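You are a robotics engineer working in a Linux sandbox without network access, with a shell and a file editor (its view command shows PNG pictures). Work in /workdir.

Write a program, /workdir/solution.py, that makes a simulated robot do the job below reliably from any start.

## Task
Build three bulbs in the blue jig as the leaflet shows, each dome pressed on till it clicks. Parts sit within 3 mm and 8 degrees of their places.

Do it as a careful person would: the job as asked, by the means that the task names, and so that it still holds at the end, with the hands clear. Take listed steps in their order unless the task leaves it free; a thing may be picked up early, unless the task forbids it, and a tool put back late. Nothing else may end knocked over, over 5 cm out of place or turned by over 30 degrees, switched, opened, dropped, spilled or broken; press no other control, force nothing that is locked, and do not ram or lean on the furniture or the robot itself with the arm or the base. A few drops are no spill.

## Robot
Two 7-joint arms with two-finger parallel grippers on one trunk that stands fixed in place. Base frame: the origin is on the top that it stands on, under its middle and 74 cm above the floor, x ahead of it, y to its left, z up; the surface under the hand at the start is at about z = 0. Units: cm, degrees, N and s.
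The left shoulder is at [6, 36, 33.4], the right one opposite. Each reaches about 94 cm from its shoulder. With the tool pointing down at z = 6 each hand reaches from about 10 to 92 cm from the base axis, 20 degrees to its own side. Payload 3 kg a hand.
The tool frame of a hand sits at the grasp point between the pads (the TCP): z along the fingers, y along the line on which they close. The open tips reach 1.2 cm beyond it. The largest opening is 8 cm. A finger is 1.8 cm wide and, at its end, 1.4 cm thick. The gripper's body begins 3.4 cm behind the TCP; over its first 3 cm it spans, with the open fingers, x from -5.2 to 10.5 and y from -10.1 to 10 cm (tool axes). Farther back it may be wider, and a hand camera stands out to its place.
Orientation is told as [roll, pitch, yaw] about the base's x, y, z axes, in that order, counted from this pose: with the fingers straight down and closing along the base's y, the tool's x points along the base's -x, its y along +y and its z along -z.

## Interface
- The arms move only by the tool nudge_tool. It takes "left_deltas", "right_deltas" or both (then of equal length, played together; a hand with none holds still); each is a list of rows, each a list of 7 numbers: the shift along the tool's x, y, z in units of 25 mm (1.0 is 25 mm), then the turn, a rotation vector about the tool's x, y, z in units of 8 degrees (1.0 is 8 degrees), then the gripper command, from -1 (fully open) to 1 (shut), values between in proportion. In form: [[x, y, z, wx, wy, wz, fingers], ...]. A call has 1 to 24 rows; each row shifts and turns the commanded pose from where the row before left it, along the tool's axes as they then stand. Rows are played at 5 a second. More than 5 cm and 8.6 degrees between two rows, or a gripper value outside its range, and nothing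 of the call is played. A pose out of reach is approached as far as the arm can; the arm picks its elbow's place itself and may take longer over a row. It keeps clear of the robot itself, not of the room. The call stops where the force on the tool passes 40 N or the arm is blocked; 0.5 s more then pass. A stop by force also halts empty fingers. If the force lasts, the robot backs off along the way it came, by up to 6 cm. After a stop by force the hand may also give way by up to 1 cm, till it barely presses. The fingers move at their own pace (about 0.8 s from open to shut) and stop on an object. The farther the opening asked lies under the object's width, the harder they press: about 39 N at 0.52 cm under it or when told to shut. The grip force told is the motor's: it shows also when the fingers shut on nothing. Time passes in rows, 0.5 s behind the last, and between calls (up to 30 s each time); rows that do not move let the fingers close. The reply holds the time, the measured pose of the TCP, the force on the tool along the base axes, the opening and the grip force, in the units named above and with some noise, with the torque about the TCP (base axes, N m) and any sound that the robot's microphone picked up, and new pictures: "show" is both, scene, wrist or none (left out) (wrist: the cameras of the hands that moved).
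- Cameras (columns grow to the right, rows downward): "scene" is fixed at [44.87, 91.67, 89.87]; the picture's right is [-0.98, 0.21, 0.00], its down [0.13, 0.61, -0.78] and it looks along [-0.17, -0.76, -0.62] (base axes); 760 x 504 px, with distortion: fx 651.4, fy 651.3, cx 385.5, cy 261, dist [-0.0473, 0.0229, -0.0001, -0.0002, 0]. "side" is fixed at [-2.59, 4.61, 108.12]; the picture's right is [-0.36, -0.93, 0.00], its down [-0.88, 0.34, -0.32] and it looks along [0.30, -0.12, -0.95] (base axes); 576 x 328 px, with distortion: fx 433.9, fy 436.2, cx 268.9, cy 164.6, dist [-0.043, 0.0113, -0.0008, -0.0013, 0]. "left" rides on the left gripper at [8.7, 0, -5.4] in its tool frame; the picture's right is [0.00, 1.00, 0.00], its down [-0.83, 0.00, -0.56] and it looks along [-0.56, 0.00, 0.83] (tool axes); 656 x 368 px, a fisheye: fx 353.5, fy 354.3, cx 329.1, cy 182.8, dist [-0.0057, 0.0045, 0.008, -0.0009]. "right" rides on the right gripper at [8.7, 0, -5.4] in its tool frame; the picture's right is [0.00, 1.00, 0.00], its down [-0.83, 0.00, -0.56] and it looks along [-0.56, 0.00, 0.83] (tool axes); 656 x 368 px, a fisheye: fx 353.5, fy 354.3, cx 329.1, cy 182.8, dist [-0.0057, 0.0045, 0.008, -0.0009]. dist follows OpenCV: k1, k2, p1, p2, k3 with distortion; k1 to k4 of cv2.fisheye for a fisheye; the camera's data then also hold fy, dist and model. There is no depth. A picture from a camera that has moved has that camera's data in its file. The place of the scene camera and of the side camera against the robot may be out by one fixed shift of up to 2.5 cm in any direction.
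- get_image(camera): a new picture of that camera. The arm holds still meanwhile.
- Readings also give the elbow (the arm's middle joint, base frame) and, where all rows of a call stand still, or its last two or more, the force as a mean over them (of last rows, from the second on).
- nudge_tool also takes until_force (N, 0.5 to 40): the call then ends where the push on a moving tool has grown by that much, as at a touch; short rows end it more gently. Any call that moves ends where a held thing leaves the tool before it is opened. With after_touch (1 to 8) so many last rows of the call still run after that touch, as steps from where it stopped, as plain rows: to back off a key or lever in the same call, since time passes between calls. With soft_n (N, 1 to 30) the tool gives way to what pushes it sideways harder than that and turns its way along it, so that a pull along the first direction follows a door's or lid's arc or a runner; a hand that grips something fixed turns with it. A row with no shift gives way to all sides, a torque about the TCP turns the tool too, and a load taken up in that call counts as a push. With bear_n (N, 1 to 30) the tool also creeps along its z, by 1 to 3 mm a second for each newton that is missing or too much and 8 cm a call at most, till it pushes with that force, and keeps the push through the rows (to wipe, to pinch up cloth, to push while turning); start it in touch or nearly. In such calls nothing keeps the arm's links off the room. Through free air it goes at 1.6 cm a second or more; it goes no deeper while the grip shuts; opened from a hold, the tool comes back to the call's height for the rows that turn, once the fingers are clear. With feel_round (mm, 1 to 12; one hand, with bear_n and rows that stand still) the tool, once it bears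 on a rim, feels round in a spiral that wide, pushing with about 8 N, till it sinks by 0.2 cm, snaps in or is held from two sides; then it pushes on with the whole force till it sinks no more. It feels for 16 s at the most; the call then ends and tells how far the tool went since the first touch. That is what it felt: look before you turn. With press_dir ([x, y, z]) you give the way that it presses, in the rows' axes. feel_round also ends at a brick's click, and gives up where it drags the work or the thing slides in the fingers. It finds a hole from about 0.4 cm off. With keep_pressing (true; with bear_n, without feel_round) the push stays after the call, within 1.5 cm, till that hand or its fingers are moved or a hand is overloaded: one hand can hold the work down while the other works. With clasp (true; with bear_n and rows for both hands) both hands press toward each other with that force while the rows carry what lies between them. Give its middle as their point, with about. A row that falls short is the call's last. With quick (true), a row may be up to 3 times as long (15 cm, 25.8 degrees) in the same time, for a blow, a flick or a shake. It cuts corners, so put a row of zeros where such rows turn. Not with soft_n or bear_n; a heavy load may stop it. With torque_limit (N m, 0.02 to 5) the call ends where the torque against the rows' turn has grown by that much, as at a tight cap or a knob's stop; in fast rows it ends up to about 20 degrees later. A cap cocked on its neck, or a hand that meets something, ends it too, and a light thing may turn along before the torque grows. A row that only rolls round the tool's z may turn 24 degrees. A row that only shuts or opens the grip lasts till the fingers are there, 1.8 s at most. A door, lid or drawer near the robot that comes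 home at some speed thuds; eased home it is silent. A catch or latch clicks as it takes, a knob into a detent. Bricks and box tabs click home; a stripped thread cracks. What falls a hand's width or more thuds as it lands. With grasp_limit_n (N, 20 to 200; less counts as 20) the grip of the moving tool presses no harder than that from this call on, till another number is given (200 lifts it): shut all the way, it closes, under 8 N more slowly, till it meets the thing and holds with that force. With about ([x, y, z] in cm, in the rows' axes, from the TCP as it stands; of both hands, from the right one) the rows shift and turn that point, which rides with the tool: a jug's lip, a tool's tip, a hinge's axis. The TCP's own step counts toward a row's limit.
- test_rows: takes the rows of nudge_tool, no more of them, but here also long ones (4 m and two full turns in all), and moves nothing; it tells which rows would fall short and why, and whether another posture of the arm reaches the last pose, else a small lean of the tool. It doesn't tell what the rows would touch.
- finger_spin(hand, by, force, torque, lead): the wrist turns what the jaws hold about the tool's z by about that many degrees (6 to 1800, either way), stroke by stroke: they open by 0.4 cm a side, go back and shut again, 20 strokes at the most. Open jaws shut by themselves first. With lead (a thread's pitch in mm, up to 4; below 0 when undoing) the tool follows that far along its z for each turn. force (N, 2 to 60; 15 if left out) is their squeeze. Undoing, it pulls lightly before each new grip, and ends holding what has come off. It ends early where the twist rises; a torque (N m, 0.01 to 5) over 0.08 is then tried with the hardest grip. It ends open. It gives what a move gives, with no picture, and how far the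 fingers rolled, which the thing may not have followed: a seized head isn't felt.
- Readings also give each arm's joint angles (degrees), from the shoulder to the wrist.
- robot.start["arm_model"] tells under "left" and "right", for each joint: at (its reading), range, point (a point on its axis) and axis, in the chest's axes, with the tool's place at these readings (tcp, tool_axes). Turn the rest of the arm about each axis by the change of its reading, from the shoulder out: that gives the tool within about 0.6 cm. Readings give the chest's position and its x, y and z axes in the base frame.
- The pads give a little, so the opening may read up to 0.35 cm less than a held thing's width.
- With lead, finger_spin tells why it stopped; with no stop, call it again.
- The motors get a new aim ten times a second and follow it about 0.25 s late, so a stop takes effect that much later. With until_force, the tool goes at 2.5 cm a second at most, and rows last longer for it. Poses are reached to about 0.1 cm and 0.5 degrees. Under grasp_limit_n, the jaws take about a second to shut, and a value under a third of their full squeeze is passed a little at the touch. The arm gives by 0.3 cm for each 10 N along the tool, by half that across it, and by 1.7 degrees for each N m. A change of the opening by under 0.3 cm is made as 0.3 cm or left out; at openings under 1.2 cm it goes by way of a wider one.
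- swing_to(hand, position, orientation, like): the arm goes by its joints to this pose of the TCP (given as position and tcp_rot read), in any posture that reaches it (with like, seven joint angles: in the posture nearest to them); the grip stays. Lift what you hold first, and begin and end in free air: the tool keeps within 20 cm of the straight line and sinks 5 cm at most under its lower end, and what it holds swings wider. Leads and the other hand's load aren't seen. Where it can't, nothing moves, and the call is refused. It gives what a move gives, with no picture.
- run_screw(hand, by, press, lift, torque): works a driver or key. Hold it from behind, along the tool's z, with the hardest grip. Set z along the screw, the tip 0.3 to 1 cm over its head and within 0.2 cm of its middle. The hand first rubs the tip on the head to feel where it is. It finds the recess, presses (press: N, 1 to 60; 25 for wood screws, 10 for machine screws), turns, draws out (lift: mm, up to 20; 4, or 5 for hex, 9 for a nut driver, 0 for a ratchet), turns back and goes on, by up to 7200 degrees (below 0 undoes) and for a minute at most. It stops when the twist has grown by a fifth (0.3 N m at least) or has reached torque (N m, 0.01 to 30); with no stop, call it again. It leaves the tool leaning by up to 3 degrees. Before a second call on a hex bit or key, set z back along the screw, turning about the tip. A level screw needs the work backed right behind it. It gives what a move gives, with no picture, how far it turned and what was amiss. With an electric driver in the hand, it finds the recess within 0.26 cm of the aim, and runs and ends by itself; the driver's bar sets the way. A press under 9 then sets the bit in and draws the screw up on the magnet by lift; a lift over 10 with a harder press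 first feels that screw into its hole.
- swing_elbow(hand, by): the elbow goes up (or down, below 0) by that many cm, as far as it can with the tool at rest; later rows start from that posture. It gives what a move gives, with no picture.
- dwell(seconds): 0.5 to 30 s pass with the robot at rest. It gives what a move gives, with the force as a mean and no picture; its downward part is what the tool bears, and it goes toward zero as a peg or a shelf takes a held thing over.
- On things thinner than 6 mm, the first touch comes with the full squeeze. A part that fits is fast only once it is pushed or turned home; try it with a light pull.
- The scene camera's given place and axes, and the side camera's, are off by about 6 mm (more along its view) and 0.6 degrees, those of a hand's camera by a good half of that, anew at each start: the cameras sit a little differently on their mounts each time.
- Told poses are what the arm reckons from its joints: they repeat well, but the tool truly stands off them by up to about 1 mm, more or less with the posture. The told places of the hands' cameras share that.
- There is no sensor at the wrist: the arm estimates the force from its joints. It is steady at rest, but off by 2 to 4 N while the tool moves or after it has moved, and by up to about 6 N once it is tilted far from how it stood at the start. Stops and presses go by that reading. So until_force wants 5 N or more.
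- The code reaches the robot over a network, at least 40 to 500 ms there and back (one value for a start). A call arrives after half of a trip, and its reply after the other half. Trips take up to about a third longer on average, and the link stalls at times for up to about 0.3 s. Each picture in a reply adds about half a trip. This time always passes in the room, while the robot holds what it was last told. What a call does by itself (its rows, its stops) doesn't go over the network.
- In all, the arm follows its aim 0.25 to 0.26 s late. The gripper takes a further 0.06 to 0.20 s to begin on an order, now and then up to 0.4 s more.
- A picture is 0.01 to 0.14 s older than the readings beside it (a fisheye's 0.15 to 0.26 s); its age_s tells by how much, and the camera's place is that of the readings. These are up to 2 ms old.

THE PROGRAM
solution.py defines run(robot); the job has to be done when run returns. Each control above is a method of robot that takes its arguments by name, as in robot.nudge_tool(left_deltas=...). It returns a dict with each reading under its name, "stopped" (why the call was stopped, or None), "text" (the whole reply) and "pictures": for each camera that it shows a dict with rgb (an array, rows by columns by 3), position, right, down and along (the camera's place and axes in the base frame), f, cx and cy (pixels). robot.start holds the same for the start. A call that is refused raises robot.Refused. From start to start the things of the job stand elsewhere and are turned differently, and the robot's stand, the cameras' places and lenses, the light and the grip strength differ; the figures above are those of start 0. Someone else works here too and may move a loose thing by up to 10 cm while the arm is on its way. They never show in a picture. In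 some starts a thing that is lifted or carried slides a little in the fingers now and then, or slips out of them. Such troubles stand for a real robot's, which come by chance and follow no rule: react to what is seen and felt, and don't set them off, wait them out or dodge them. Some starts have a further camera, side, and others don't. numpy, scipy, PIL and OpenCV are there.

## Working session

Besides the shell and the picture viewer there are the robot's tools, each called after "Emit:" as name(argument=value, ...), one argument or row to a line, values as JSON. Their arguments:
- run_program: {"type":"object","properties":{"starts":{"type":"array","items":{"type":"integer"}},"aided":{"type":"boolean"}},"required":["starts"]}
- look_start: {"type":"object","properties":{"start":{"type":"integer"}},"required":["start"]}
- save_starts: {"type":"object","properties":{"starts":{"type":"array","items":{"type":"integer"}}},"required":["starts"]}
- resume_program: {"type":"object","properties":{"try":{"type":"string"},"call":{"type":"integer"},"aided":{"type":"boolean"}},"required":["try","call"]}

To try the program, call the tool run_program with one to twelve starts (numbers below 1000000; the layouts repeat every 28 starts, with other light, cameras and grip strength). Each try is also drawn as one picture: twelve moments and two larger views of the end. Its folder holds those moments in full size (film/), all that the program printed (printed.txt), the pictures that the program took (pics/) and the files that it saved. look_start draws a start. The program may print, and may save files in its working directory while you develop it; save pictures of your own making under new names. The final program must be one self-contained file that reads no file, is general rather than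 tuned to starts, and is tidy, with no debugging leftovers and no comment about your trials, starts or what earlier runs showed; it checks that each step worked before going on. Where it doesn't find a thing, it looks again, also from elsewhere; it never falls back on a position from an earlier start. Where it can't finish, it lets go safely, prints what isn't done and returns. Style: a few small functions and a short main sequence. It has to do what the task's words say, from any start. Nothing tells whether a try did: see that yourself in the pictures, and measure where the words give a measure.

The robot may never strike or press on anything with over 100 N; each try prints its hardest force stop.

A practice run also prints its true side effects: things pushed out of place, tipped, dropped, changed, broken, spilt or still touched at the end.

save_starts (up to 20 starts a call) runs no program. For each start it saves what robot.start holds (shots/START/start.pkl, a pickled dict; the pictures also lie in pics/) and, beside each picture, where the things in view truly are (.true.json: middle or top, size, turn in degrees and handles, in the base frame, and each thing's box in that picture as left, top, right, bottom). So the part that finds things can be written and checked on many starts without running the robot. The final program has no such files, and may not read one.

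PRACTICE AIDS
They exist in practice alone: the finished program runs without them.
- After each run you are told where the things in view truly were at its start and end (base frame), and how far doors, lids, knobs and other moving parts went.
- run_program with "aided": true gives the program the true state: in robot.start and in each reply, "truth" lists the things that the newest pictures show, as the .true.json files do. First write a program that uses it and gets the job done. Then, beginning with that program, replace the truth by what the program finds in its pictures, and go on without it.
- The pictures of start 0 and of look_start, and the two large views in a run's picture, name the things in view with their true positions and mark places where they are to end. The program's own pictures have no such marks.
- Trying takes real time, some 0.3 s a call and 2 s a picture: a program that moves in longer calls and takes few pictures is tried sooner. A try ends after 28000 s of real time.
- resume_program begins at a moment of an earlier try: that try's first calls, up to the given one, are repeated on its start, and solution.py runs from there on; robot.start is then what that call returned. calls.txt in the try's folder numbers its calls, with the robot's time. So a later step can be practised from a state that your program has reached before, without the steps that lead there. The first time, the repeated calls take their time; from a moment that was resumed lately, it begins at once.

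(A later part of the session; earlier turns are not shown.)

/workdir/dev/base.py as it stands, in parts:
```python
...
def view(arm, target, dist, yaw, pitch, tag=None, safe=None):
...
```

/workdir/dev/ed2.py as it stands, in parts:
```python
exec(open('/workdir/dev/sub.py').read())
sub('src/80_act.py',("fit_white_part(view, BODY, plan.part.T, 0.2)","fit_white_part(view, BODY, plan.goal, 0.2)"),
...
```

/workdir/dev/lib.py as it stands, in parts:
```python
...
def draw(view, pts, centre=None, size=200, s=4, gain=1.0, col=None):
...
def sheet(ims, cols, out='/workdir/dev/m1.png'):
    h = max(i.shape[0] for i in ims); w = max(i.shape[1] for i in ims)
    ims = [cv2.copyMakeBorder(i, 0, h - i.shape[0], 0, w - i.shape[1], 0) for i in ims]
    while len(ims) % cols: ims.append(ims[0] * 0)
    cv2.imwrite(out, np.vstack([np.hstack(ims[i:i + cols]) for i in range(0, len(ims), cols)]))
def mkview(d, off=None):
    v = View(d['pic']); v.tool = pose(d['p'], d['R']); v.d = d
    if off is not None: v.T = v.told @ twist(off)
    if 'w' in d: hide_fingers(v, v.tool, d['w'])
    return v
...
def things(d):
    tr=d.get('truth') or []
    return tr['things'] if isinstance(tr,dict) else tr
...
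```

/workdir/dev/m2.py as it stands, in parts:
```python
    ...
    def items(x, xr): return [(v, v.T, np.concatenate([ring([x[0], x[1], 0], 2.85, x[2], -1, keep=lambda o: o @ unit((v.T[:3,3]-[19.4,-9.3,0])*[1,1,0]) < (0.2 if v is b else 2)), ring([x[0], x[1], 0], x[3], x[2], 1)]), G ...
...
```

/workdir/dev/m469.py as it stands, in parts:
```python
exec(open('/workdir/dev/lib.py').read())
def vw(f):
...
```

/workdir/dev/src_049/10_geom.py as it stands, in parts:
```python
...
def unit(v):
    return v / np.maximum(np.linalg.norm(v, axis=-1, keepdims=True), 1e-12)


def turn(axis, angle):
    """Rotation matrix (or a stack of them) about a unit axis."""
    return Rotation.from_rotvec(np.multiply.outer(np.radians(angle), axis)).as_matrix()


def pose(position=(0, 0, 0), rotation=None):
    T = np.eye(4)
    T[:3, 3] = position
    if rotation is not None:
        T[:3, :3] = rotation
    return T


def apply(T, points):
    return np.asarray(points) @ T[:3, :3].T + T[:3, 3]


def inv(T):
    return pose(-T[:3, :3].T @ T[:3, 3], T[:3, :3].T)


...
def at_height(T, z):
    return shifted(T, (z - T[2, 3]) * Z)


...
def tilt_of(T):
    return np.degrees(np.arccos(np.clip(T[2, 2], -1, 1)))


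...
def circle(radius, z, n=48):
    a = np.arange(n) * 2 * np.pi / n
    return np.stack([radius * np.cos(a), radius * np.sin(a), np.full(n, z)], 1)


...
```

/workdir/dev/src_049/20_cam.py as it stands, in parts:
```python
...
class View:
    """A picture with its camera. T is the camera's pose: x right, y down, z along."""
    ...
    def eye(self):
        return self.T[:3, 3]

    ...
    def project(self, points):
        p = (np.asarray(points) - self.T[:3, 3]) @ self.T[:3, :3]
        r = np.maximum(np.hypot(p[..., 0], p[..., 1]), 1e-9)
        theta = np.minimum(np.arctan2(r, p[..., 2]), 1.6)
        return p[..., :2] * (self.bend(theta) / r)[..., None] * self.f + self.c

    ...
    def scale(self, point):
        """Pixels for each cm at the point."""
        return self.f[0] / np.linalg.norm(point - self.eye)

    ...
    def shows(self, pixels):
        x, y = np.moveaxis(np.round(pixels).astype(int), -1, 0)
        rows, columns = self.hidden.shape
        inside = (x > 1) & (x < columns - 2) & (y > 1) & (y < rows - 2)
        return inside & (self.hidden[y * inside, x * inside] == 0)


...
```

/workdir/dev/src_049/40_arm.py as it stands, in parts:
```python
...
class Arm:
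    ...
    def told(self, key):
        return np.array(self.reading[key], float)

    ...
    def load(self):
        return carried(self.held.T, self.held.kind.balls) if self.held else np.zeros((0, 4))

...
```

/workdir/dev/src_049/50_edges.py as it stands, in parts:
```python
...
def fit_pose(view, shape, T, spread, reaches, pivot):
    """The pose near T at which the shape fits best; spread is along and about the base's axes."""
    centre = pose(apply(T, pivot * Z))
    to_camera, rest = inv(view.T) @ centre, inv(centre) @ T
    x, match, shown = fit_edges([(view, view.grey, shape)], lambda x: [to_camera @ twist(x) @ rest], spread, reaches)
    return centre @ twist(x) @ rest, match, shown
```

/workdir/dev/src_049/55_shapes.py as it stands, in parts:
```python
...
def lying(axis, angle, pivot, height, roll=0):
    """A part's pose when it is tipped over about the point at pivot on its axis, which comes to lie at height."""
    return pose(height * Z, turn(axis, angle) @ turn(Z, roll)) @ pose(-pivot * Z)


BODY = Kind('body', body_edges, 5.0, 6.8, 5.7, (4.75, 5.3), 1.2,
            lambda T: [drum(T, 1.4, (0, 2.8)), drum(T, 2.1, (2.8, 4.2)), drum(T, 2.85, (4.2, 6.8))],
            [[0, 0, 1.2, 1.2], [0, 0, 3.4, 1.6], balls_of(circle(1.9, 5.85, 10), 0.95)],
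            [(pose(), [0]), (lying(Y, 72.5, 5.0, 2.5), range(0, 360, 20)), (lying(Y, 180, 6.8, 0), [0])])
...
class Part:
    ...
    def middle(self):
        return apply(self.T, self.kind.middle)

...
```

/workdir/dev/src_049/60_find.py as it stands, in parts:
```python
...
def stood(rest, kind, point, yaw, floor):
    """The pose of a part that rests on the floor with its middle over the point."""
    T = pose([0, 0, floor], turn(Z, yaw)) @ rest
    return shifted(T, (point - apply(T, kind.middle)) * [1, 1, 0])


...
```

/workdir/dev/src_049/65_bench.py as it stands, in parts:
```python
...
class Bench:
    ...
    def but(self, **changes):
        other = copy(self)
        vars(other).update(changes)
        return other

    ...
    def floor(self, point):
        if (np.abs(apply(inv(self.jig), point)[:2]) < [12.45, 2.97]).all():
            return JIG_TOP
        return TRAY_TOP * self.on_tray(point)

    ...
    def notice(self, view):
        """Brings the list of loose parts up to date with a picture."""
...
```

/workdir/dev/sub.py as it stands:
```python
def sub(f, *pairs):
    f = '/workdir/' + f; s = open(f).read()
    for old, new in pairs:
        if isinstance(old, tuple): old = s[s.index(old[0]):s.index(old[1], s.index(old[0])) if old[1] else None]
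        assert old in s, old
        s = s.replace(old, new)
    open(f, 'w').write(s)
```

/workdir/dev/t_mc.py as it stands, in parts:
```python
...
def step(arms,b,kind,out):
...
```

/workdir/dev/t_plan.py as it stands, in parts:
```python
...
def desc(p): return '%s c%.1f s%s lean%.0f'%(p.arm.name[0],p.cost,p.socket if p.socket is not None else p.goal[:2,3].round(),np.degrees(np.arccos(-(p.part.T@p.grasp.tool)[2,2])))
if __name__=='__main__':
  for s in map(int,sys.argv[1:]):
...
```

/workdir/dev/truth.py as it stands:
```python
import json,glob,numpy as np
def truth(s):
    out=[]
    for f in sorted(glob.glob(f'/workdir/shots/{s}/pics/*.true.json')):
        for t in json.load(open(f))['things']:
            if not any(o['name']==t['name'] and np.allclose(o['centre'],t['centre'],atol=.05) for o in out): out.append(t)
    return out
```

```bash
cd /workdir; cat src/60_find.py | sed -n 1,175p; ls runs/049_start483/pics/*.png | wc -l; cat > dev/m483.py <<'EOF'
exec(open('/workdir/dev/lib.py').read())
def vw(f):
    j=json.load(open(f[:-4]+'.json')); j['rgb']=cv2.imread(f)[:,:,::-1]
    return View(j)
fs=sorted(glob.glob('/workdir/runs/049_start483/pics/*t.png'))
if __name__=='__main__':
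  ims=[]; P=np.array([33.2,10.7,2.6])
  for f in fs[24:64]:
    v=vw(f)
    if v.shows(v.project(P)) and len(ims)<20:
        s=22/v.scale(P); im=draw(v,[P[None]],centre=P,size=int(300/s),s=s); cv2.putText(im,f[-13:-4]+str(v.eye.round()),(2,12),0,0.4,(0,255,255)); ims.append(im)
  sheet(ims,5)
EOF
python3 dev/m483.py
```

```text
# ---------------------------------------------------------------- finding things

MAP_X, MAP_Y = np.arange(-10, 80, 0.5), np.arange(-120, 110, 0.5)


def ramp(image, low, high):
    return np.clip((image - low) / (high - low), 0, 1).astype(np.float32)


def whiteness(view):
    return ramp(view.grey, 105, 135) * ramp(np.abs(view.blue), 0.08, 0.05)


def mosaic(views, feature, z):
    """A map of the feature on the level z, NaN where no picture shows it."""
    cells = grid(MAP_X, MAP_Y, [z]).reshape(len(MAP_X), len(MAP_Y), 3)
    total, weight = 0.0, 0.0
    for view in views:
        pixels = view.project(cells)
        steep = view.shows(pixels) * (np.maximum(unit(view.eye - cells)[..., 2] - 0.45, 0)) ** 2
        total, weight = total + steep * sample(feature(view), pixels), weight + steep
    return np.where(weight > 0, total / np.maximum(weight, 1e-9), np.nan)


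def find_oblong(inside, around, half, yaws, allowed=True, open_back=False):
    """The pose of the oblong that best has the one map within it and the other round it, and its score up to 1."""
    n = int(2 * np.hypot(*half)) + 6
    cells = grid(*[np.arange(-n, n + 1) / 2] * 2, [0]).reshape(2 * n + 1, -1, 3)
    best = -np.inf, None
    for yaw in yaws:
        local = cells @ turn(Z, yaw)
        out = (np.abs(local[..., :2]) - half).max(-1)
        kernels = ramp(out, 0.25, -0.25), ramp(out, -0.25, 0.25) * (out < 2) * (not open_back or local[..., 1] < 0)
        score = allowed * sum(cv2.filter2D(np.nan_to_num(values, nan=0.3).astype(np.float32), -1, kernel / kernel.sum())
                              for values, kernel in zip((inside, around), kernels)) - 1
        i, j = np.unravel_index(score.argmax(), score.shape)
        if score[i, j] > best[0]:
            best = score[i, j], pose([MAP_X[i], MAP_Y[j], 0], turn(Z, yaw))
    return best[::-1]


def stood(rest, kind, point, yaw, floor):
    """The pose of a part that rests on the floor with its middle over the point."""
    T = pose([0, 0, floor], turn(Z, yaw)) @ rest
    return shifted(T, (point - apply(T, kind.middle)) * [1, 1, 0])


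def on_sight(view, pixel, rest, kind, floor):
    """Where the middle of a resting part is when it is seen at the pixel, and the height of what it rests on."""
    height = apply(rest, kind.middle)[2]
    z = floor(view.on_level(pixel, height + 0.3))
    return view.on_level(pixel, height + z), z


def guess_white_parts(view, pixel, floor):
    """The likeliest pose near the pixel for each way in which a white part can rest, the best first."""
    patch, pixels, to_patch = view.patch(view.grey, view.on_level(pixel, 2.0), 17, 8)
    slopes = np.stack([cv2.Sobel(patch, cv2.CV_32F, *order) / 8 for order in ((1, 0), (0, 1))], -1)
    strength = ramp(np.linalg.norm(slopes, axis=-1), 2, 10)
    agreement = [ramp(unit(slopes) @ direction[:2], 0.8, 0.95) * strength for direction in circle(1, 0, 16)]
    agreement = np.stack([np.where(view.shows(pixels), cv2.dilate(a, np.ones((3, 3))), 0.35) for a in agreement])
    n = len(patch)
    shifts = grid(*[range(-24, 25, 2)] * 2).astype(int)
    guesses = []
    for kind in (BODY, PLATE, DOME):
        for rest, yaws in kind.rests:
            point, z = on_sight(view, pixel, rest, kind, floor)
            tries = []
            for yaw in yaws:
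                T = stood(rest, kind, point, yaw, z)
                edges = kind.edges(apply(inv(T), view.eye))[::2]
                spots, beside = (to_patch(apply(T, edges[:, 0] + d * edges[:, 1])) for d in (0, 0.05))
                x, y = np.clip(spots.round().astype(int)[:, None] + shifts, 0, n - 1).T
                scores = agreement[np.round(yaw_of((beside - spots).T) / 22.5).astype(int) % 16, y, x].mean(1)
                tries.append((scores.max(), yaw, pixels[tuple(n // 2 + shifts[scores.argmax(), ::-1])]))
            score, yaw, where = max(tries, key=lambda t: t[0])
            point, z = on_sight(view, where, rest, kind, floor)
            guesses.append((score, kind, stood(rest, kind, point, yaw, z)))
    return sorted(guesses, key=lambda guess: -guess[0])


def fit_white_part(view, kind, T, lift=0.05, tilt=0.01):
    """The part as it fits the picture near T, or None."""
    upright = tilt_of(T) < 20
    spread = [1, 1, lift, tilt, tilt, 0.01] if upright else [1, 1, max(lift, 0.1), max(tilt, 1), max(tilt, 1), 15]
    far = view.scale(T[:3, 3]) * 0.45
    T, match, shown = fit_pose(view, kind.edges, T, spread, (max(far, 3), max(far / 2, 2.5), 2), pivot=kind.middle[2])
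    part = Part(kind, T, match * min(shown + 0.2, 1), np.linalg.norm(T[:3, 3] - view.eye))
    return part if shown > 0.5 and match > 0.5 else None


def find_white_parts(view, allowed, floor):
    """Explains the white in the picture by parts, the largest patch first."""
    left = whiteness(view) * allowed
    scale = view.f[0] / view.eye[2]
    parts = []
    for _ in range(20):
        density = cv2.blur(left, (int(2 * scale),) * 2)
        if density.max() < 0.06:
            break
        pixel = np.array(cv2.minMaxLoc(density)[3], float)
        guesses = guess_white_parts(view, pixel, floor)
        fits = [fit_white_part(view, kind, T) for score, kind, T in guesses if score > max(0.4, guesses[0][0] - 0.2)]
        fits = [p for p in fits if p and looks_right(view, p)
                and all(np.linalg.norm(p.middle - other.middle) > 3.5 for other in parts)]
        if fits:
            parts.append(max(fits, key=lambda p: p.match))
            outline = cv2.convexHull(view.project(parts[-1].hull).round().astype(np.int32))
            cv2.fillConvexPoly(left, outline, 0)
            cv2.polylines(left, [outline], True, 0, int(0.8 * scale))
        cv2.circle(left, pixel.astype(int), int((1 if fits else 2) * scale), 0, -1)
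    return parts


def looks_right(view, part):
    """A dome is white all over, and so is the back of a plate, which has a dark knob on its front.

    A body has a dark cap and is darker inside than out."""
    def grey(radius, z, share=50, side=slice(None)):
        return np.percentile(sample(view.grey, view.project(apply(part.T, circle(radius, z, 24)[side]))), share)

    if part.kind is DOME:
        return min(grey(0.4, 1.15), grey(1.3, 1.15), grey(2, 1.15)) > 105
    if part.kind is PLATE and part.on_head:
        return part.match > 0.8 and min(grey(0.4, 0, 10), grey(1.3, 0, 10), grey(2, 0, 10)) > 105
    if part.kind is PLATE:
        return grey(2.2, 0.15) > max(105, 1.2 * grey(0.3, 1.0))
    if part.upright:
        return grey(2.77, 6.8) > 1.05 * grey(1.8, 6.8)
    if part.on_head:
        near = circle(1, 0, 24) @ apply(inv(part.T), view.eye) > 0
        return part.match > 0.65 and grey(1.7, 3.4, 50, near) > max(100, 1.14 * grey(1.1, 2.0, 30, near))
    return part.match > 0.65 and min(grey(0.8, 3, 20), grey(1.3, 4, 20), grey(1.8, 5, 50)) > 95


def pocket_turn(view, T):
    """How far the pocket in a body at T is turned from its x axis, or None: its walls show as straight lines."""
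    yaws, across, score = np.arange(-90, 90, 1.0), np.linspace(-0.3, 0.3, 13), 0
    for quarter, (out, half) in enumerate([(0.95, 0.55), (0.6, 0.9)] * 2):
        wall = grid(out + across, np.linspace(-half, half, 17), [3.65]).reshape(len(across), -1, 3)
        points = np.einsum('yij,anj->yani', turn(Z, yaws + 90 * quarter), wall)
        profile = sample(np.log(view.grey), view.project(apply(T, points))).mean(2)
        score = score + half * (np.abs(np.diff(profile)) ** 1.5).sum(1)
    score = ndimage.gaussian_filter1d(score, 2, mode='wrap')
    best = yaws[score.argmax()]
    return best if score[np.abs(wrap(yaws - best, 180)) > 25].max() < 0.75 * score.max() else None


def match_driver(view, poses, reach, fineness):
    """Draws the driver at each pose and slides it over the picture: the best score, pose and pixel of its middle."""
    point = apply(poses[0], DRIVER.middle)
    colours = np.dstack([ramp(view.green, 0, 0.14), ramp(view.yellow, 0.02, 0.24)])
    patch, pixels, to_patch = view.patch(colours, point, 4.4 + 2 * reach, fineness)
    shown = view.shows(pixels).astype(np.float32)
    patch *= shown[..., None]
    rim = int(reach * fineness)
    n = len(patch) - 2 * rim
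    blur = 0.9 * fineness / view.scale(point) + 0.3
    best = 0.0, None, None
    for T in poses:
        drawing = np.zeros((3 * n, 3 * n, 2), np.float32)
        for corners, colour in driver_blocks(apply(inv(T), view.eye)):
            outline = cv2.convexHull(np.round((3 * (to_patch(apply(T, corners)) - rim) + 1) * 16).astype(np.int32))
            cv2.fillConvexPoly(drawing, outline, colour, shift=4)
        drawing = cv2.GaussianBlur(cv2.resize(drawing, (n, n), interpolation=cv2.INTER_AREA), (0, 0), blur)
        near = cv2.dilate(ramp(drawing.max(2), 0.05, 0.1), np.ones((int(fineness) | 1,) * 2))
        size = (cv2.matchTemplate(shown, (drawing ** 2).sum(2), cv2.TM_CCORR)
                * cv2.matchTemplate((patch ** 2).sum(2), near, cv2.TM_CCORR))
        scores = cv2.matchTemplate(patch, drawing, cv2.TM_CCORR) / np.sqrt(np.maximum(size, 1))
        scores = cv2.resize(scores, None, fx=5, fy=5, interpolation=cv2.INTER_CUBIC)
        _, score, _, spot = cv2.minMaxLoc(scores)
        if score > best[0]:
            shift = ((np.array(spot) - 2) / 5 - rim) * view.scale(point) / fineness
            best = score, T, view.project(apply(T, DRIVER.middle)) + shift
    return best
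254
```

View /workdir/dev/m1.png

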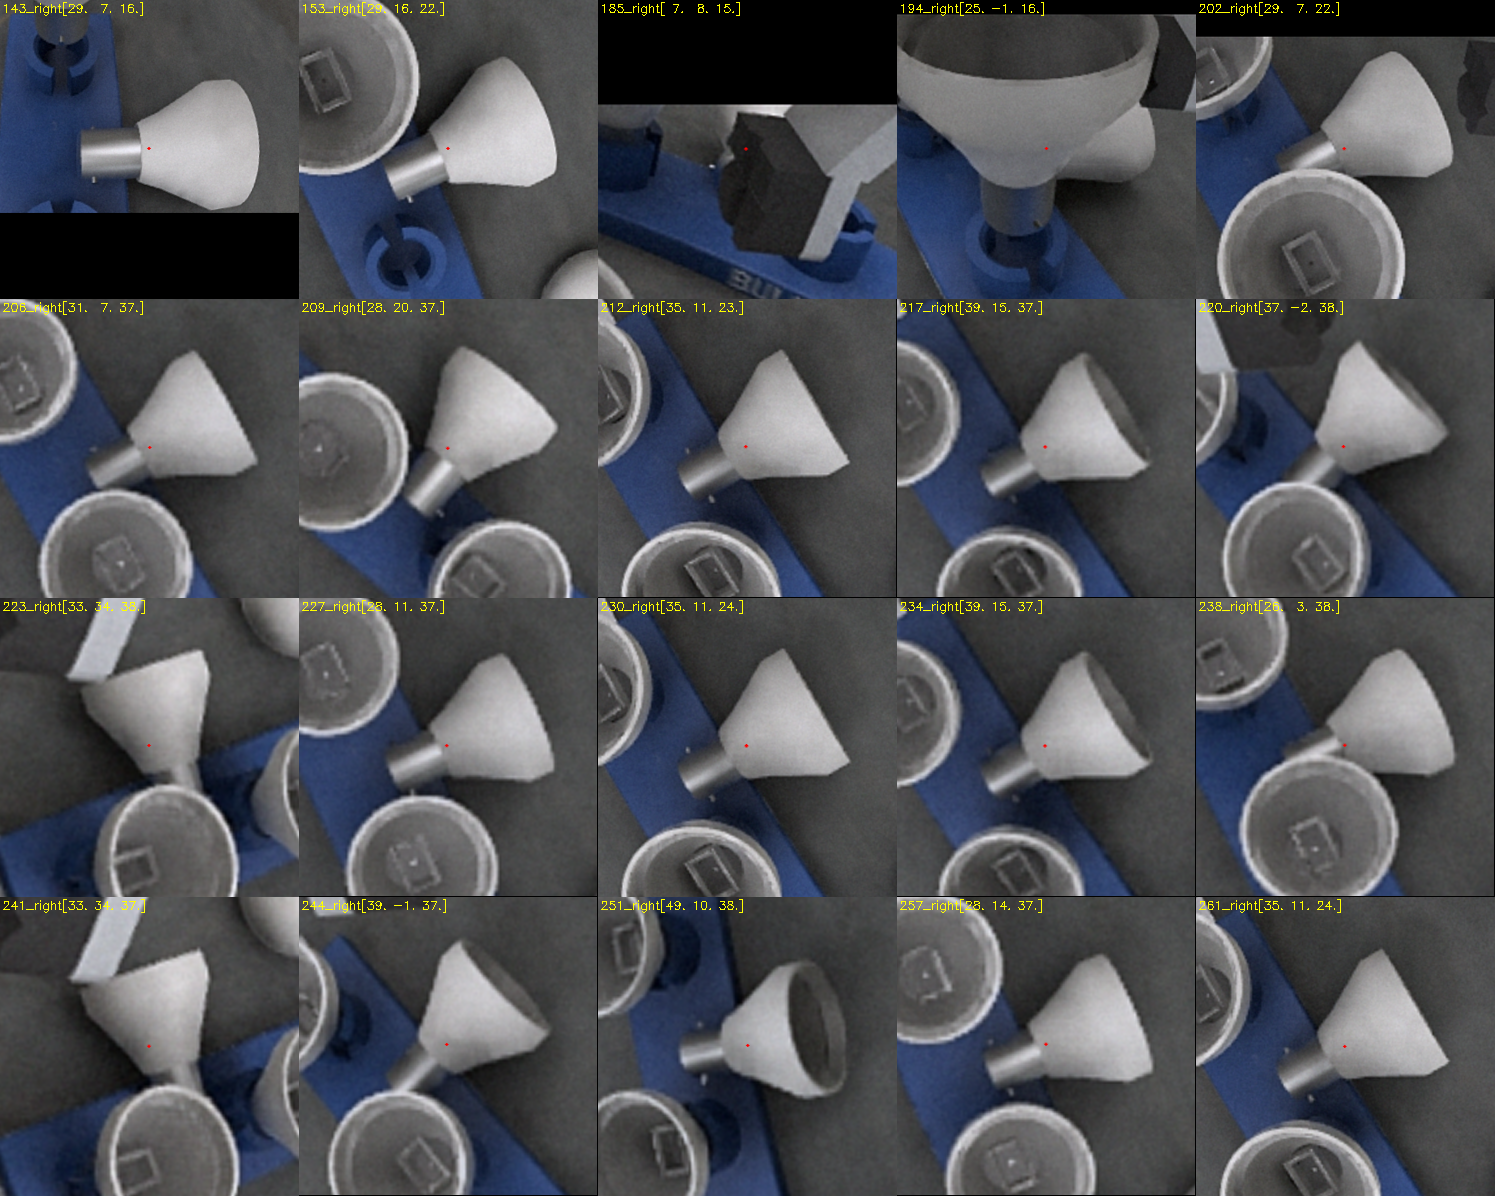

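```bash
cd /workdir && sed -n 60,147p src/55_shapes.py; cat src/78_close.py | sed -n 1,60p; sed -n 175,254p src/60_find.py; grep -n "def fit_pose" -A32 src/50_edges.py
```

```text
        middle = far * out + TRAY_TOP * (eye @ out < far) * Z
        edges.append(line(middle - half * along, middle + half * along, out, eye, 30))
    return np.concatenate(edges)


def driver_blocks(eye):
    """The driver's convex pieces from back to front, each with how green and how yellow it is."""
    board = [(grid([-0.8, 0.8], [-0.45, -0.29], [0, 3]), (1, 0))]
    coil = [(grid([-0.73, 0.73], [-0.29, 0.45], [0.1, 1.2]), (0, 1))]
    caps = [(np.vstack([circle(0.37, z, 12) + [x, 0.08, 0] for z in (1.7, 2.95)]), (0.3, 0)) for x in (-0.4, 0.4)]
    pieces = coil + caps if eye[2] > 1.5 else caps + coil
    return board + pieces if eye[1] > -0.29 else pieces + board


class Kind:
    """A kind of part. Its frame has its origin in the middle of its foot and z up along its axis."""

    def __init__(self, name, edges, middle, height, width, grip, seat, solids, balls, rests):
        self.name, self.edges, self.solids, self.balls = name, edges, solids, np.vstack(balls)
        self.middle, self.height = middle * Z, height
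        self.width = width          # between the fingers
        self.grip = grip            # how far above its foot the fingertips end: along its axis, and across it
        self.seat = seat            # how far above the top its foot is in a finished bulb
        self.rests = rests          # the poses in which it can lie on a level top, each with the yaws that differ


def lying(axis, angle, pivot, height, roll=0):
    """A part's pose when it is tipped over about the point at pivot on its axis, which comes to lie at height."""
    return pose(height * Z, turn(axis, angle) @ turn(Z, roll)) @ pose(-pivot * Z)


BODY = Kind('body', body_edges, 5.0, 6.8, 5.7, (4.75, 5.3), 1.2,
            lambda T: [drum(T, 1.4, (0, 2.8)), drum(T, 2.1, (2.8, 4.2)), drum(T, 2.85, (4.2, 6.8))],
            [[0, 0, 1.2, 1.2], [0, 0, 3.4, 1.6], balls_of(circle(1.9, 5.85, 10), 0.95)],
            [(pose(), [0]), (lying(Y, 72.5, 5.0, 2.5), range(0, 360, 20)), (lying(Y, 180, 6.8, 0), [0])])
DRIVER = Kind('driver', None, 1.5, 3.0, 0.9, (2.5, 1.0), 4.0,
              lambda T: [box(T, (-0.8, 0.8), (-0.45, 0.45), (0, 3))],
              [balls_of(grid([-0.4, 0.4], [0], [0.45, 1.5, 2.55]), 0.45)],
              [(T, range(0, 360, 15)) for T in [pose()] + [lying(Y, 90, 1.5, height, roll) for roll, height in (
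                  (0, 0.8), (90, 0.45), (180, 0.8), (270, 0.45))]])
PLATE = Kind('plate', plate_edges, 0.15, 1.4, 1.2, (0.4, 0.4), 7.1,
             lambda T: [drum(T, 2.55, (0, 0.15)), drum(T, 0.6, (0, 1.4))],
             [balls_of(circle(2.2, 0.35, 16), 0.35), [0, 0, 0.7, 0.7]],
             [(pose(), [0]), (lying(Y, 180, 1.4, 0), [0]), (lying(Y, 147, 0.15, 1.38), range(0, 360, 20))])
DOME = Kind('dome', dome_edges, 1.15, 4.1, 5.9, (0.5, 0.5), 7.35,
            lambda T: [drum(T, 2.95, (0, 2.7)), drum(T, 2.5, (2.7, 4.1))],
            [balls_of(circle(1.8, 1.15, 10), 1.15), [0, 0, 2.1, 2.0]],
            [(pose(), [0])])
KINDS = [BODY, DRIVER, PLATE, DOME]


class Part:
    def __init__(self, kind, T, match=1.0, distance=0.0):
        self.kind, self.T = kind, T
        self.match, self.distance = match, distance     # how well it fitted its picture, and from how far
        self.inspected = False                          # whether it has been seen from nearby, its turn included
        self.moved = False                              # whether the robot has set it down where it is
        self.missed = []                                # arms and tool poses with which it wasn't picked up

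    def update(self, new):
        """Takes over a new sighting. A round part that has kept its place has also kept its turn."""
        tipped = abs(tilt_of(new.T) - tilt_of(self.T)) > 20
        if self.kind is not new.kind or tipped or np.linalg.norm(new.middle - self.middle) > 0.8:
            self.inspected = False
        elif self.upright and self.kind is not DRIVER:
            new.T = pose(new.T[:3, 3], self.T[:3, :3])
        self.kind, self.T, self.match, self.distance = new.kind, new.T, new.match, new.distance

    @property
    def middle(self):
        return apply(self.T, self.kind.middle)

    @property
    def upright(self):
        return tilt_of(self.T) < 20

    @property
    def on_head(self):
        return tilt_of(self.T) > 135

    @property
    def solids(self):
        return self.kind.solids(self.T)

    @property
    def hull(self):
        balls = carried(self.T, self.kind.balls)
        return (balls[:, None, :3] + balls[:, None, 3:] * unit(grid(*[[-1, 0, 1]] * 3))).reshape(-1, 3)
# ---------------------------------------------------------------- measuring at close range

def hide_nearer(view, bench, point, but=()):
    for part in sum(bench.bulbs, bench.parts):
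        if part not in but and np.linalg.norm(part.middle - view.eye) < np.linalg.norm(point - view.eye):
            view.hide(part.hull)


def refit(view, bench, part):
    """Looks for the part where it was last seen. Whether it is there, as far as the picture can tell."""
    hide_nearer(view, bench, part.middle, [part])
    if view.shows(view.project(part.hull)).mean() < 0.6:
        return True
    if part.kind is DRIVER:
        new = fit_driver(view, part.T, (-4, 0, 4))
    else:
        new = fit_white_part(view, part.kind, part.T)
    if new is None or new.match < (0.8 if part.kind is DRIVER else 0.55):
        return False
    part.T = new.T
    return True


def fit_held_white_part(view, tool, held, width):
    """Domes and bodies give a little in the grip, and any part may have slid down."""
    def shape(eye):
        edges = held.kind.edges(eye)
        x, y, _ = apply(T, edges[:, 0]).T
        return edges[(x > 0) | (np.abs(y) < width / 2 + 0.1)]

    squash = {DOME: min((width + 0.15) / DOME.width, 1), BODY: 0.99}.get(held.kind, 1)
    to_camera = inv(view.T) @ tool @ np.diag([1, squash, 1, 1])
    spread, best = [0.3, 0.1, 0.3, 1, 0.01 if held.kind is DOME else 5, 0.01], (held.T, 0)
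    for slide in np.arange(0, 2.5 if held.kind is BODY else 1, 0.4):
        T = shifted(held.T, -slide * tool[2, :3])
        x, match, _ = fit_edges([(view, view.grey, shape)], lambda x: [to_camera @ twist(x) @ T],
                                spread, (14, 9, 5, 3, 2))
        if match > best[1] + 0.05:
            best = twist(x) @ T, match
    return best


def fit_held_driver(view, tool, held):
    """The picture can't tell how far off the driver is; on the line of sight, the likeliest place is taken."""
    pinch = pose([0, 0, 0.9])
    fits = []
    for angle in range(-24, 25, 3):
        swung = pinch @ pose(rotation=turn(Y, angle)) @ inv(pinch)
        match, T, pixel = match_driver(view, [tool @ swung @ held.T], 0.8, 22)
        fits.append((match - 0.01 * (angle != 0) - 0.001 * abs(angle), T, pixel))
    match, T, pixel = max(fits, key=lambda fit: fit[0])
    if T is None:
        return held.T, 0
    T, eye, sight = inv(tool) @ T, apply(inv(tool), view.eye), view.rays(pixel) @ tool[:3, :3]
    eye -= 0.06 * X         # its colours show a little toward the camera
    middle, weights = apply(T, DRIVER.middle), sight / np.array([0.13, 0.13, 0.07]) ** 2
    return shifted(T, eye + sight * ((middle - eye) @ weights) / (sight @ weights) - middle), match


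def measure_held(arm, view):
    return best


def fit_driver(view, T, turns=range(-12, 13, 3)):
    """The driver as it fits the picture near T, on the same level."""
    for yaws in (turns, (-2, -1, 0, 1, 2)):
        centre = pose(apply(T, DRIVER.middle))
        poses = [centre @ pose(rotation=turn(Z, yaw)) @ inv(centre) @ T for yaw in yaws]
        match, T, pixel = match_driver(view, poses, 0.6, min(2 * view.scale(centre[:3, 3]), 22))
        if T is None:
            return None
        T = shifted(T, view.on_level(pixel, centre[2, 3]) - centre[:3, 3])
    return Part(DRIVER, T, match, np.linalg.norm(T[:3, 3] - view.eye))


def find_drivers(view, allowed, floor):
    """Explains the green and yellow in the picture by drivers."""
    yellow = ramp(view.yellow, 0.08, 0.16) * ramp(view.red, 0.2, 0.14)
    left = np.maximum(ramp(view.green, 0.025, 0.06), yellow) * allowed
    scale = view.f[0] / view.eye[2]
    parts = []
    for _ in range(8):
        density = cv2.GaussianBlur(left, (0, 0), 0.6 * scale)
        if density.max() < 0.05:
            break
        pixel = np.array(cv2.minMaxLoc(density)[3], float)
        fits = []
        for rest, yaws in DRIVER.rests:
            point, z = on_sight(view, pixel, rest, DRIVER, floor)
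            match, T, where = match_driver(view, [stood(rest, DRIVER, point, yaw, z) for yaw in yaws], 1.3, 9)
            if T is not None:
                point, z = on_sight(view, where, rest, DRIVER, floor)
                fits.append((match, stood(rest, DRIVER, point, yaw_of((T @ inv(rest))[:3, 0]), z)))
        fits = [fit_driver(view, T) for match, T in fits if match > max(fit[0] for fit in fits) - 0.06]
        part = max(filter(None, fits), key=lambda p: p.match, default=None)
        if part and part.match > 0.8 and all(np.linalg.norm(part.middle - other.middle) > 1 for other in parts):
            parts.append(part)
            outline = cv2.convexHull(view.project(part.hull).round().astype(np.int32))
            cv2.fillConvexPoly(left, outline, 0)
            cv2.polylines(left, [outline], True, 0, int(0.6 * scale))
        cv2.circle(left, pixel.astype(int), int(scale), 0, -1)
    return parts


def fit_tray(views, T):
    x, match, _ = fit_edges([(view, view.grey, tray_edges) for view in views],
                            lambda x: [inv(view.T) @ T @ twist(x) for view in views],
                            [1, 1, 0.01, 0.01, 0.01, 2], (8, 5, 3))
    return T @ twist(x * (match > 0.3))


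def jig_sights(view):
    return [(view, 400 * view.blue, jig_outline), (view, view.rgb[..., 2], jig_rings)]


def fit_jig(view, T, spread, reaches):
    to_camera = inv(view.T) @ T
    x, match, shown = fit_edges(jig_sights(view), lambda x: [to_camera @ twist(x)] * 2, spread, reaches)
    return T @ twist(x), match * (shown > 0.15)


def fit_mount(views, jig):
    """How the camera really sits against its told place and where the jig is, from pictures of it."""
    for view in views:
        view.T = view.told
        seen, _ = fit_jig(view, jig, [1, 1, 0.4, 0.5, 0.5, 2], (16, 10, 6, 4, 3, 2))
        view.T = jig @ inv(seen) @ view.told
    offsets = [inv(view.T) @ jig for view in views]

    def places(x):
        return [inv(view.told @ twist(x[:6])) @ jig @ twist(x[6:]) for view in views]

    spread = np.array([0.4] * 3 + [0.4] * 3 + [1, 1, 0.05, 0.05, 0.05, 2])
    corners = grid([-10, 10], [-3, 3], [1.5])
    start = least_squares(lambda x: np.r_[np.ravel([apply(a, corners) - apply(b, corners) for a, b in zip(
        places(x), offsets)]) / 0.1, x / spread], np.zeros(12)).x
    x, match, _ = fit_edges([sight for view in views for sight in jig_sights(view)],
                            lambda x: np.repeat(places(start + x), 2, 0), spread, (4, 3, 2))
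    x += start
    return twist(x[:6]), jig @ twist(x[6:]), match
105:def fit_pose(view, shape, T, spread, reaches, pivot):
106-    """The pose near T at which the shape fits best; spread is along and about the base's axes."""
107-    centre = pose(apply(T, pivot * Z))
108-    to_camera, rest = inv(view.T) @ centre, inv(centre) @ T
109-    x, match, shown = fit_edges([(view, view.grey, shape)], lambda x: [to_camera @ twist(x) @ rest], spread, reaches)
110-    return centre @ twist(x) @ rest, match, shown
```

```bash
cd /workdir && cat > dev/t_prop.py <<'EOF'
import sys
_a=sys.argv[1:]
__name__='x'
exec(open('/workdir/dev/t_plan.py').read()); exec(open('/workdir/dev/m483.py').read())
def make(tl,lf,reach):
    def fit_white_part(view, kind, T, lift=0.05, tilt=0.01):
        upright = tilt_of(T) < 20
        t,l=(tl,lf) if kind is BODY and tilt_of(T)<135 else (1,0.1)
        spread = [1, 1, lift, tilt, tilt, 0.01] if upright else [1, 1, max(lift, l), max(tilt, t), max(tilt, t), 15]
        far = view.scale(T[:3, 3]) * 0.45
        T, match, shown = fit_pose(view, kind.edges, T, spread, (max(far, 3),)*reach+(max(far / 2, 2.5), 2), pivot=kind.middle[2])
        part = Part(kind, T, match * min(shown + 0.2, 1), np.linalg.norm(T[:3, 3] - view.eye))
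        return part if shown > 0.5 and match > 0.5 else None
    return fit_white_part
R0=BODY.rests[:]
VAR={'old':(1,.1,1,0),'t8':(8,.2,1,0),'t8r2':(8,.2,2,0),'rest':(1,.1,1,1),'rest4':(4,.15,1,1)}
def setv(n):
    global fit_white_part
    a=VAR[n]; fit_white_part=make(*a[:3]); BODY.rests=R0+[(lying(Y,83,5.0,2.75),range(0,360,20))]*a[3]
def near(v,b,P):
    bb=b.but(parts=[],seen=b.seen.copy()); bb.within=lambda Q: np.linalg.norm((Q-P)[...,:2],axis=-1)<7; bb.notice(v)
    return [p for p in bb.parts if p.kind is BODY]
if _a[0]=='a':
  arms,b,d=load(203); b.bulbs=[[Part(BODY,pose([29.2,y,1.2]))] for y in (15.8,7.0)]+[[]]; P=np.array([33.2,10.7,2.6])
  for f in [f for f in fs if int(f.split('/')[-1][:3]) in (143,153,202,206,209,212,217,220,227,230,234,238,244,251,257,261)]:
    out=[]
    for n in VAR:
        setv(n); ps=near(vw(f),b,P)
        out.append('%s'%['m%.2f t%.0f e%.1f'%(p.match,tilt_of(p.T),np.linalg.norm(apply(p.T,3.4*Z)-P)) for p in ps])
    print(f[-13:-10],*['%-22s'%o for o in out],flush=True)
else:
  arms,b,d=load(203); res={n:[] for n in VAR}; t0=time.time(); rng=np.random.default_rng(0)
  F=sorted(glob.glob('/workdir/runs/0[34][0-9]_start*/v*.pkl')); F=[f for f in F if int(f.split('start')[1].split('/')[0])%28 in (13,17,23,24) and int(f[-7:-4])<40]; rng.shuffle(F)
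  for f in F:
    if time.time()-t0>500: break
    dd=pickle.load(open(f,'rb'))
    for t in things(dd):
        if t['name']=='bulb body' and abs(t['centre'][2]-2.0)<0.1 and not dd['held']:
            P=np.array(t['centre']); v=mkview(dd); v.T=v.told@dd['mount']
            if np.linalg.norm(v.eye-P)>30 or unit(v.eye-P)[2]<0.7 or v.shows(v.project(P+circle(4,0,8))).mean()<0.8 or np.allclose(dd['mount'],np.eye(4)): continue
            b.jig=pose([0,200,0]); b.tray=None; b.screens=[]
            for n in VAR:
                setv(n); v=mkview(dd); v.T=v.told@dd['mount']; ps=near(v,b,P); p=min(ps,key=lambda p:np.linalg.norm(p.middle-P),default=None)
                res[n].append((p.match,tilt_of(p.T),*(apply(p.T,3.4*Z)-P)) if p and not p.upright else (np.nan,)*5)
  for n,r in res.items():
    r=np.array(r); print(n,len(r),'lost',np.isnan(r[:,0]).sum(),'mean',np.nanmean(r,0),'sd',np.nanstd(r,0),'tilt range',np.nanmin(r[:,1]),np.nanmax(r[:,1]),'max e',np.nanmax(np.abs(r[:,2:]),0))
EOF
(python3 dev/t_prop.py b > dev/o1.txt 2>&1 &); python3 dev/t_prop.py a; sleep 240; cat dev/o1.txt
```

```text
143 []                     []                     []                     []                     []                    
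153 []                     ['m0.72 t82 e0.6']     ['m0.68 t79 e0.6']     ['m0.70 t83 e0.7']     ['m0.67 t82 e0.7']    
202 []                     ['m0.68 t82 e0.6']     ['m0.68 t80 e0.6']     []                     ['m0.69 t80 e0.6']    
206 []                     ['m0.91 t78 e0.7']     ['m0.91 t78 e0.7']     ['m0.92 t83 e0.5']     ['m0.92 t83 e0.5']    
209 ['m0.80 t71 e1.1']     []                     []                     ['m0.93 t82 e0.7']     ['m0.93 t81 e0.7']    
212 []                     ['m0.89 t84 e0.3']     ['m0.84 t86 e0.3']     ['m0.82 t85 e0.3']     ['m0.89 t86 e0.3']    
217 []                     []                     []                     ['m0.79 t83 e0.4']     ['m0.79 t84 e0.4']    
220 []                     ['m0.72 t84 e0.5']     ['m0.72 t84 e0.5']     ['m0.71 t84 e0.4']     ['m0.71 t84 e0.4']    
227 ['m0.80 t71 e1.1']     []                     []                     ['m0.93 t82 e0.7']     ['m0.93 t82 e0.7']    
230 []                     ['m0.80 t86 e0.3']     ['m0.84 t84 e0.3']     ['m0.86 t84 e0.3']     ['m0.82 t86 e0.3']    
234 []                     []                     []                     ['m0.81 t83 e0.4']     ['m0.81 t83 e0.4']    
238 []                     ['m0.81 t81 e0.9']     ['m0.80 t81 e0.9']     ['m0.80 t83 e0.8']     ['m0.82 t80 e1.0']    
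244 []                     ['m0.73 t78 e3.0']     ['m0.72 t77 e3.0']     ['m0.78 t84 e0.4']     ['m0.78 t84 e0.4']    
251 []                     ['m0.86 t83 e0.3']     ['m0.86 t83 e0.3']     ['m0.86 t83 e0.3']     ['m0.86 t83 e0.3']    
257 ['m0.82 t72 e1.0']     []                     []                     ['m0.95 t83 e0.6']     ['m0.95 t83 e0.6']    
261 []                     ['m0.77 t84 e0.3']     ['m0.82 t85 e0.3']     ['m0.76 t85 e0.3']     ['m0.84 t85 e0.3']    
old 60 lost 12 mean [ 0.8  72.18  0.02 -0.04 -0.1 ] sd [0.06 0.38 0.08 0.08 0.05] tilt range 71.5407665270656 73.25269908489561 max e [0.18 0.24 0.23]
t8 60 lost 11 mean [ 0.83 72.    0.03 -0.05 -0.25] sd [0.05 0.56 0.09 0.08 0.11] tilt range 71.11737000786454 73.6445359169755 max e [0.25 0.27 0.5 ]
t8r2 60 lost 11 mean [ 0.82 72.09  0.03 -0.05 -0.24] sd [0.04 0.98 0.09 0.08 0.12] tilt range 70.99983138540412 77.83578070783776 max e [0.24 0.28 0.49]
rest 60 lost 12 mean [ 0.79 72.84  0.02 -0.03 -0.06] sd [0.05 2.5  0.09 0.08 0.14] tilt range 71.5407665270656 83.63760937023301 max e [0.18 0.24 0.58]
rest4 60 lost 11 mean [ 0.81 72.54  0.03 -0.04 -0.15] sd [0.05 2.22 0.09 0.08 0.18] tilt range 70.9954896335456 84.5698500198285 max e [0.22 0.27 0.58]
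```

```bash
cd /workdir && cat > dev/ed.py <<'EOF'
exec(open('/workdir/dev/sub.py').read())
sub('src/60_find.py',('''def on_sight(view, pixel, rest, kind, floor):''','''def propped(T, kind, floor):
    """The pose T of a resting part, but tipped about its rim if it is a body that lies across a step."""
    if kind is not BODY or abs(T[2, 2]) > 0.5:
        return T
    cap, middle = floor(apply(T, 0.6 * Z)), floor(apply(T, kind.middle))
    rim = at_height(pose(apply(T, 6.5 * Z)), middle)
    return rim @ pose(rotation=turn(unit(np.cross(Z, T[:3, 2])), 10 * (cap - middle))) @ inv(rim) @ T


def on_sight(view, pixel, rest, kind, floor):'''),
('''                T = stood(rest, kind, point, yaw, z)
                edges''','''                T = propped(stood(rest, kind, point, yaw, z), kind, floor)
                edges'''),
('''guesses.append((score, kind, stood(rest, kind, point, yaw, z)))''','''guesses.append((score, kind, propped(stood(rest, kind, point, yaw, z), kind, floor)))'''))
EOF
python3 dev/ed.py; grep -n "JIG_TOP\b.*=\|JIG_TOP, " src/55_shapes.py | head -3; sed -i "s/^VAR=.*/VAR={'t1':(1,.1,1,0),'t3':(3,.1,1,0),'t5':(5,.1,1,0)}/; s/b.bulbs=\[\[Part(BODY,pose(\[29.2,y,1.2\]))\] for y in (15.8,7.0)\]+\[\[\]\];/b.bulbs=[[Part(BODY,pose([29.2,y,1.2]))] for y in (15.8,7.0)]+[[]]; print(b.jig[:3,3]);/" dev/t_prop.py; (python3 dev/t_prop.py b > dev/o1.txt 2>&1 &); python3 dev/t_prop.py a; sleep 150; cat dev/o1.txt
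```

```text
4:JIG_TOP, TRAY_TOP = 1.15, 0.6
[29.    7.07  0.  ]
143 []                     []                     []                    
153 []                     ['m0.68 t80 e0.7']     ['m0.70 t80 e0.7']    
202 []                     []                     ['m0.69 t80 e0.6']    
206 ['m0.92 t84 e0.5']     ['m0.92 t83 e0.5']     ['m0.92 t83 e0.5']    
209 ['m0.93 t83 e0.7']     ['m0.93 t82 e0.7']     ['m0.93 t82 e0.7']    
212 ['m0.84 t85 e0.3']     ['m0.85 t86 e0.3']     ['m0.88 t86 e0.3']    
217 ['m0.79 t84 e0.4']     ['m0.79 t84 e0.4']     ['m0.79 t84 e0.4']    
220 ['m0.71 t84 e0.4']     ['m0.71 t84 e0.4']     ['m0.71 t84 e0.4']    
227 ['m0.93 t83 e0.7']     ['m0.93 t82 e0.7']     ['m0.93 t82 e0.7']    
230 ['m0.80 t85 e0.3']     ['m0.80 t86 e0.3']     ['m0.82 t86 e0.3']    
234 ['m0.80 t84 e0.4']     ['m0.80 t83 e0.4']     ['m0.80 t83 e0.4']    
238 ['m0.78 t84 e0.7']     ['m0.80 t82 e0.8']     ['m0.80 t82 e0.8']    
244 ['m0.78 t84 e0.4']     ['m0.78 t84 e0.4']     ['m0.78 t84 e0.4']    
251 ['m0.86 t83 e0.3']     ['m0.86 t83 e0.3']     ['m0.86 t83 e0.3']    
257 ['m0.93 t83 e0.6']     ['m0.93 t82 e0.6']     ['m0.93 t82 e0.6']    
261 ['m0.77 t85 e0.3']     ['m0.84 t85 e0.3']     ['m0.84 t85 e0.3']    
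t1 60 lost 12 mean [ 0.8  72.18  0.02 -0.04 -0.1 ] sd [0.06 0.38 0.08 0.08 0.05] tilt range 71.5407665270656 73.25269908489561 max e [0.18 0.24 0.23]
t3 60 lost 11 mean [ 0.79 72.07  0.03 -0.04 -0.1 ] sd [0.05 0.61 0.09 0.08 0.05] tilt range 70.89633968382182 73.76575497388129 max e [0.19 0.26 0.23]
t5 60 lost 11 mean [ 0.79 72.05  0.03 -0.04 -0.1 ] sd [0.05 0.65 0.09 0.08 0.05] tilt range 70.75209774840462 73.81696459277079 max e [0.19 0.26 0.23]
```

```bash
cd /workdir && grep -n "fit_white_part(" src/*.py; cat > dev/t_lost2.py <<'EOF'
__name__='x'
exec(open('/workdir/dev/t_plan.py').read())
arms,b,d=load(203); b.jig=pose([0,200,0]); b.tray=None; b.screens=[]
F=sorted(glob.glob('/workdir/runs/0[34][0-9]_start*/v*.pkl')); F=[f for f in F if int(f.split('start')[1].split('/')[0])%28 in (13,17,23,24) and int(f[-7:-4])<40]
ims=[]
for f in F:
    dd=pickle.load(open(f,'rb'))
    for t in things(dd):
        if t['name']=='bulb body' and abs(t['centre'][2]-2.0)<0.1 and not dd['held']:
            P=np.array(t['centre']); v=mkview(dd); v.T=v.told@dd['mount']
            if np.linalg.norm(v.eye-P)>30 or unit(v.eye-P)[2]<0.7 or v.shows(v.project(P+circle(4,0,8))).mean()<0.8 or np.allclose(dd['mount'],np.eye(4)): continue
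            bb=b.but(parts=[],seen=b.seen.copy()); bb.within=lambda Q: np.linalg.norm((Q-P)[...,:2],axis=-1)<7; bb.notice(v)
            if not [p for p in bb.parts if p.kind is BODY and not p.upright]:
                s=20/v.scale(P); im=draw(v,[P[None]],centre=P,size=int(300/s),s=s); cv2.putText(im,f[14:-4]+' '+dd['tag'][-12:],(2,12),0,0.4,(0,255,255)); ims.append(im)
sheet(ims,4)
EOF
python3 dev/t_lost2.py
```

```text
src/60_find.py:91:def fit_white_part(view, kind, T, lift=0.05, tilt=0.01):
src/60_find.py:112:        fits = [fit_white_part(view, kind, T) for score, kind, T in guesses if score > max(0.4, guesses[0][0] - 0.2)]
src/78_close.py:17:        new = fit_white_part(view, part.kind, part.T)
src/80_act.py:263:        body = fit_white_part(view, BODY, plan.goal, 0.2)
```

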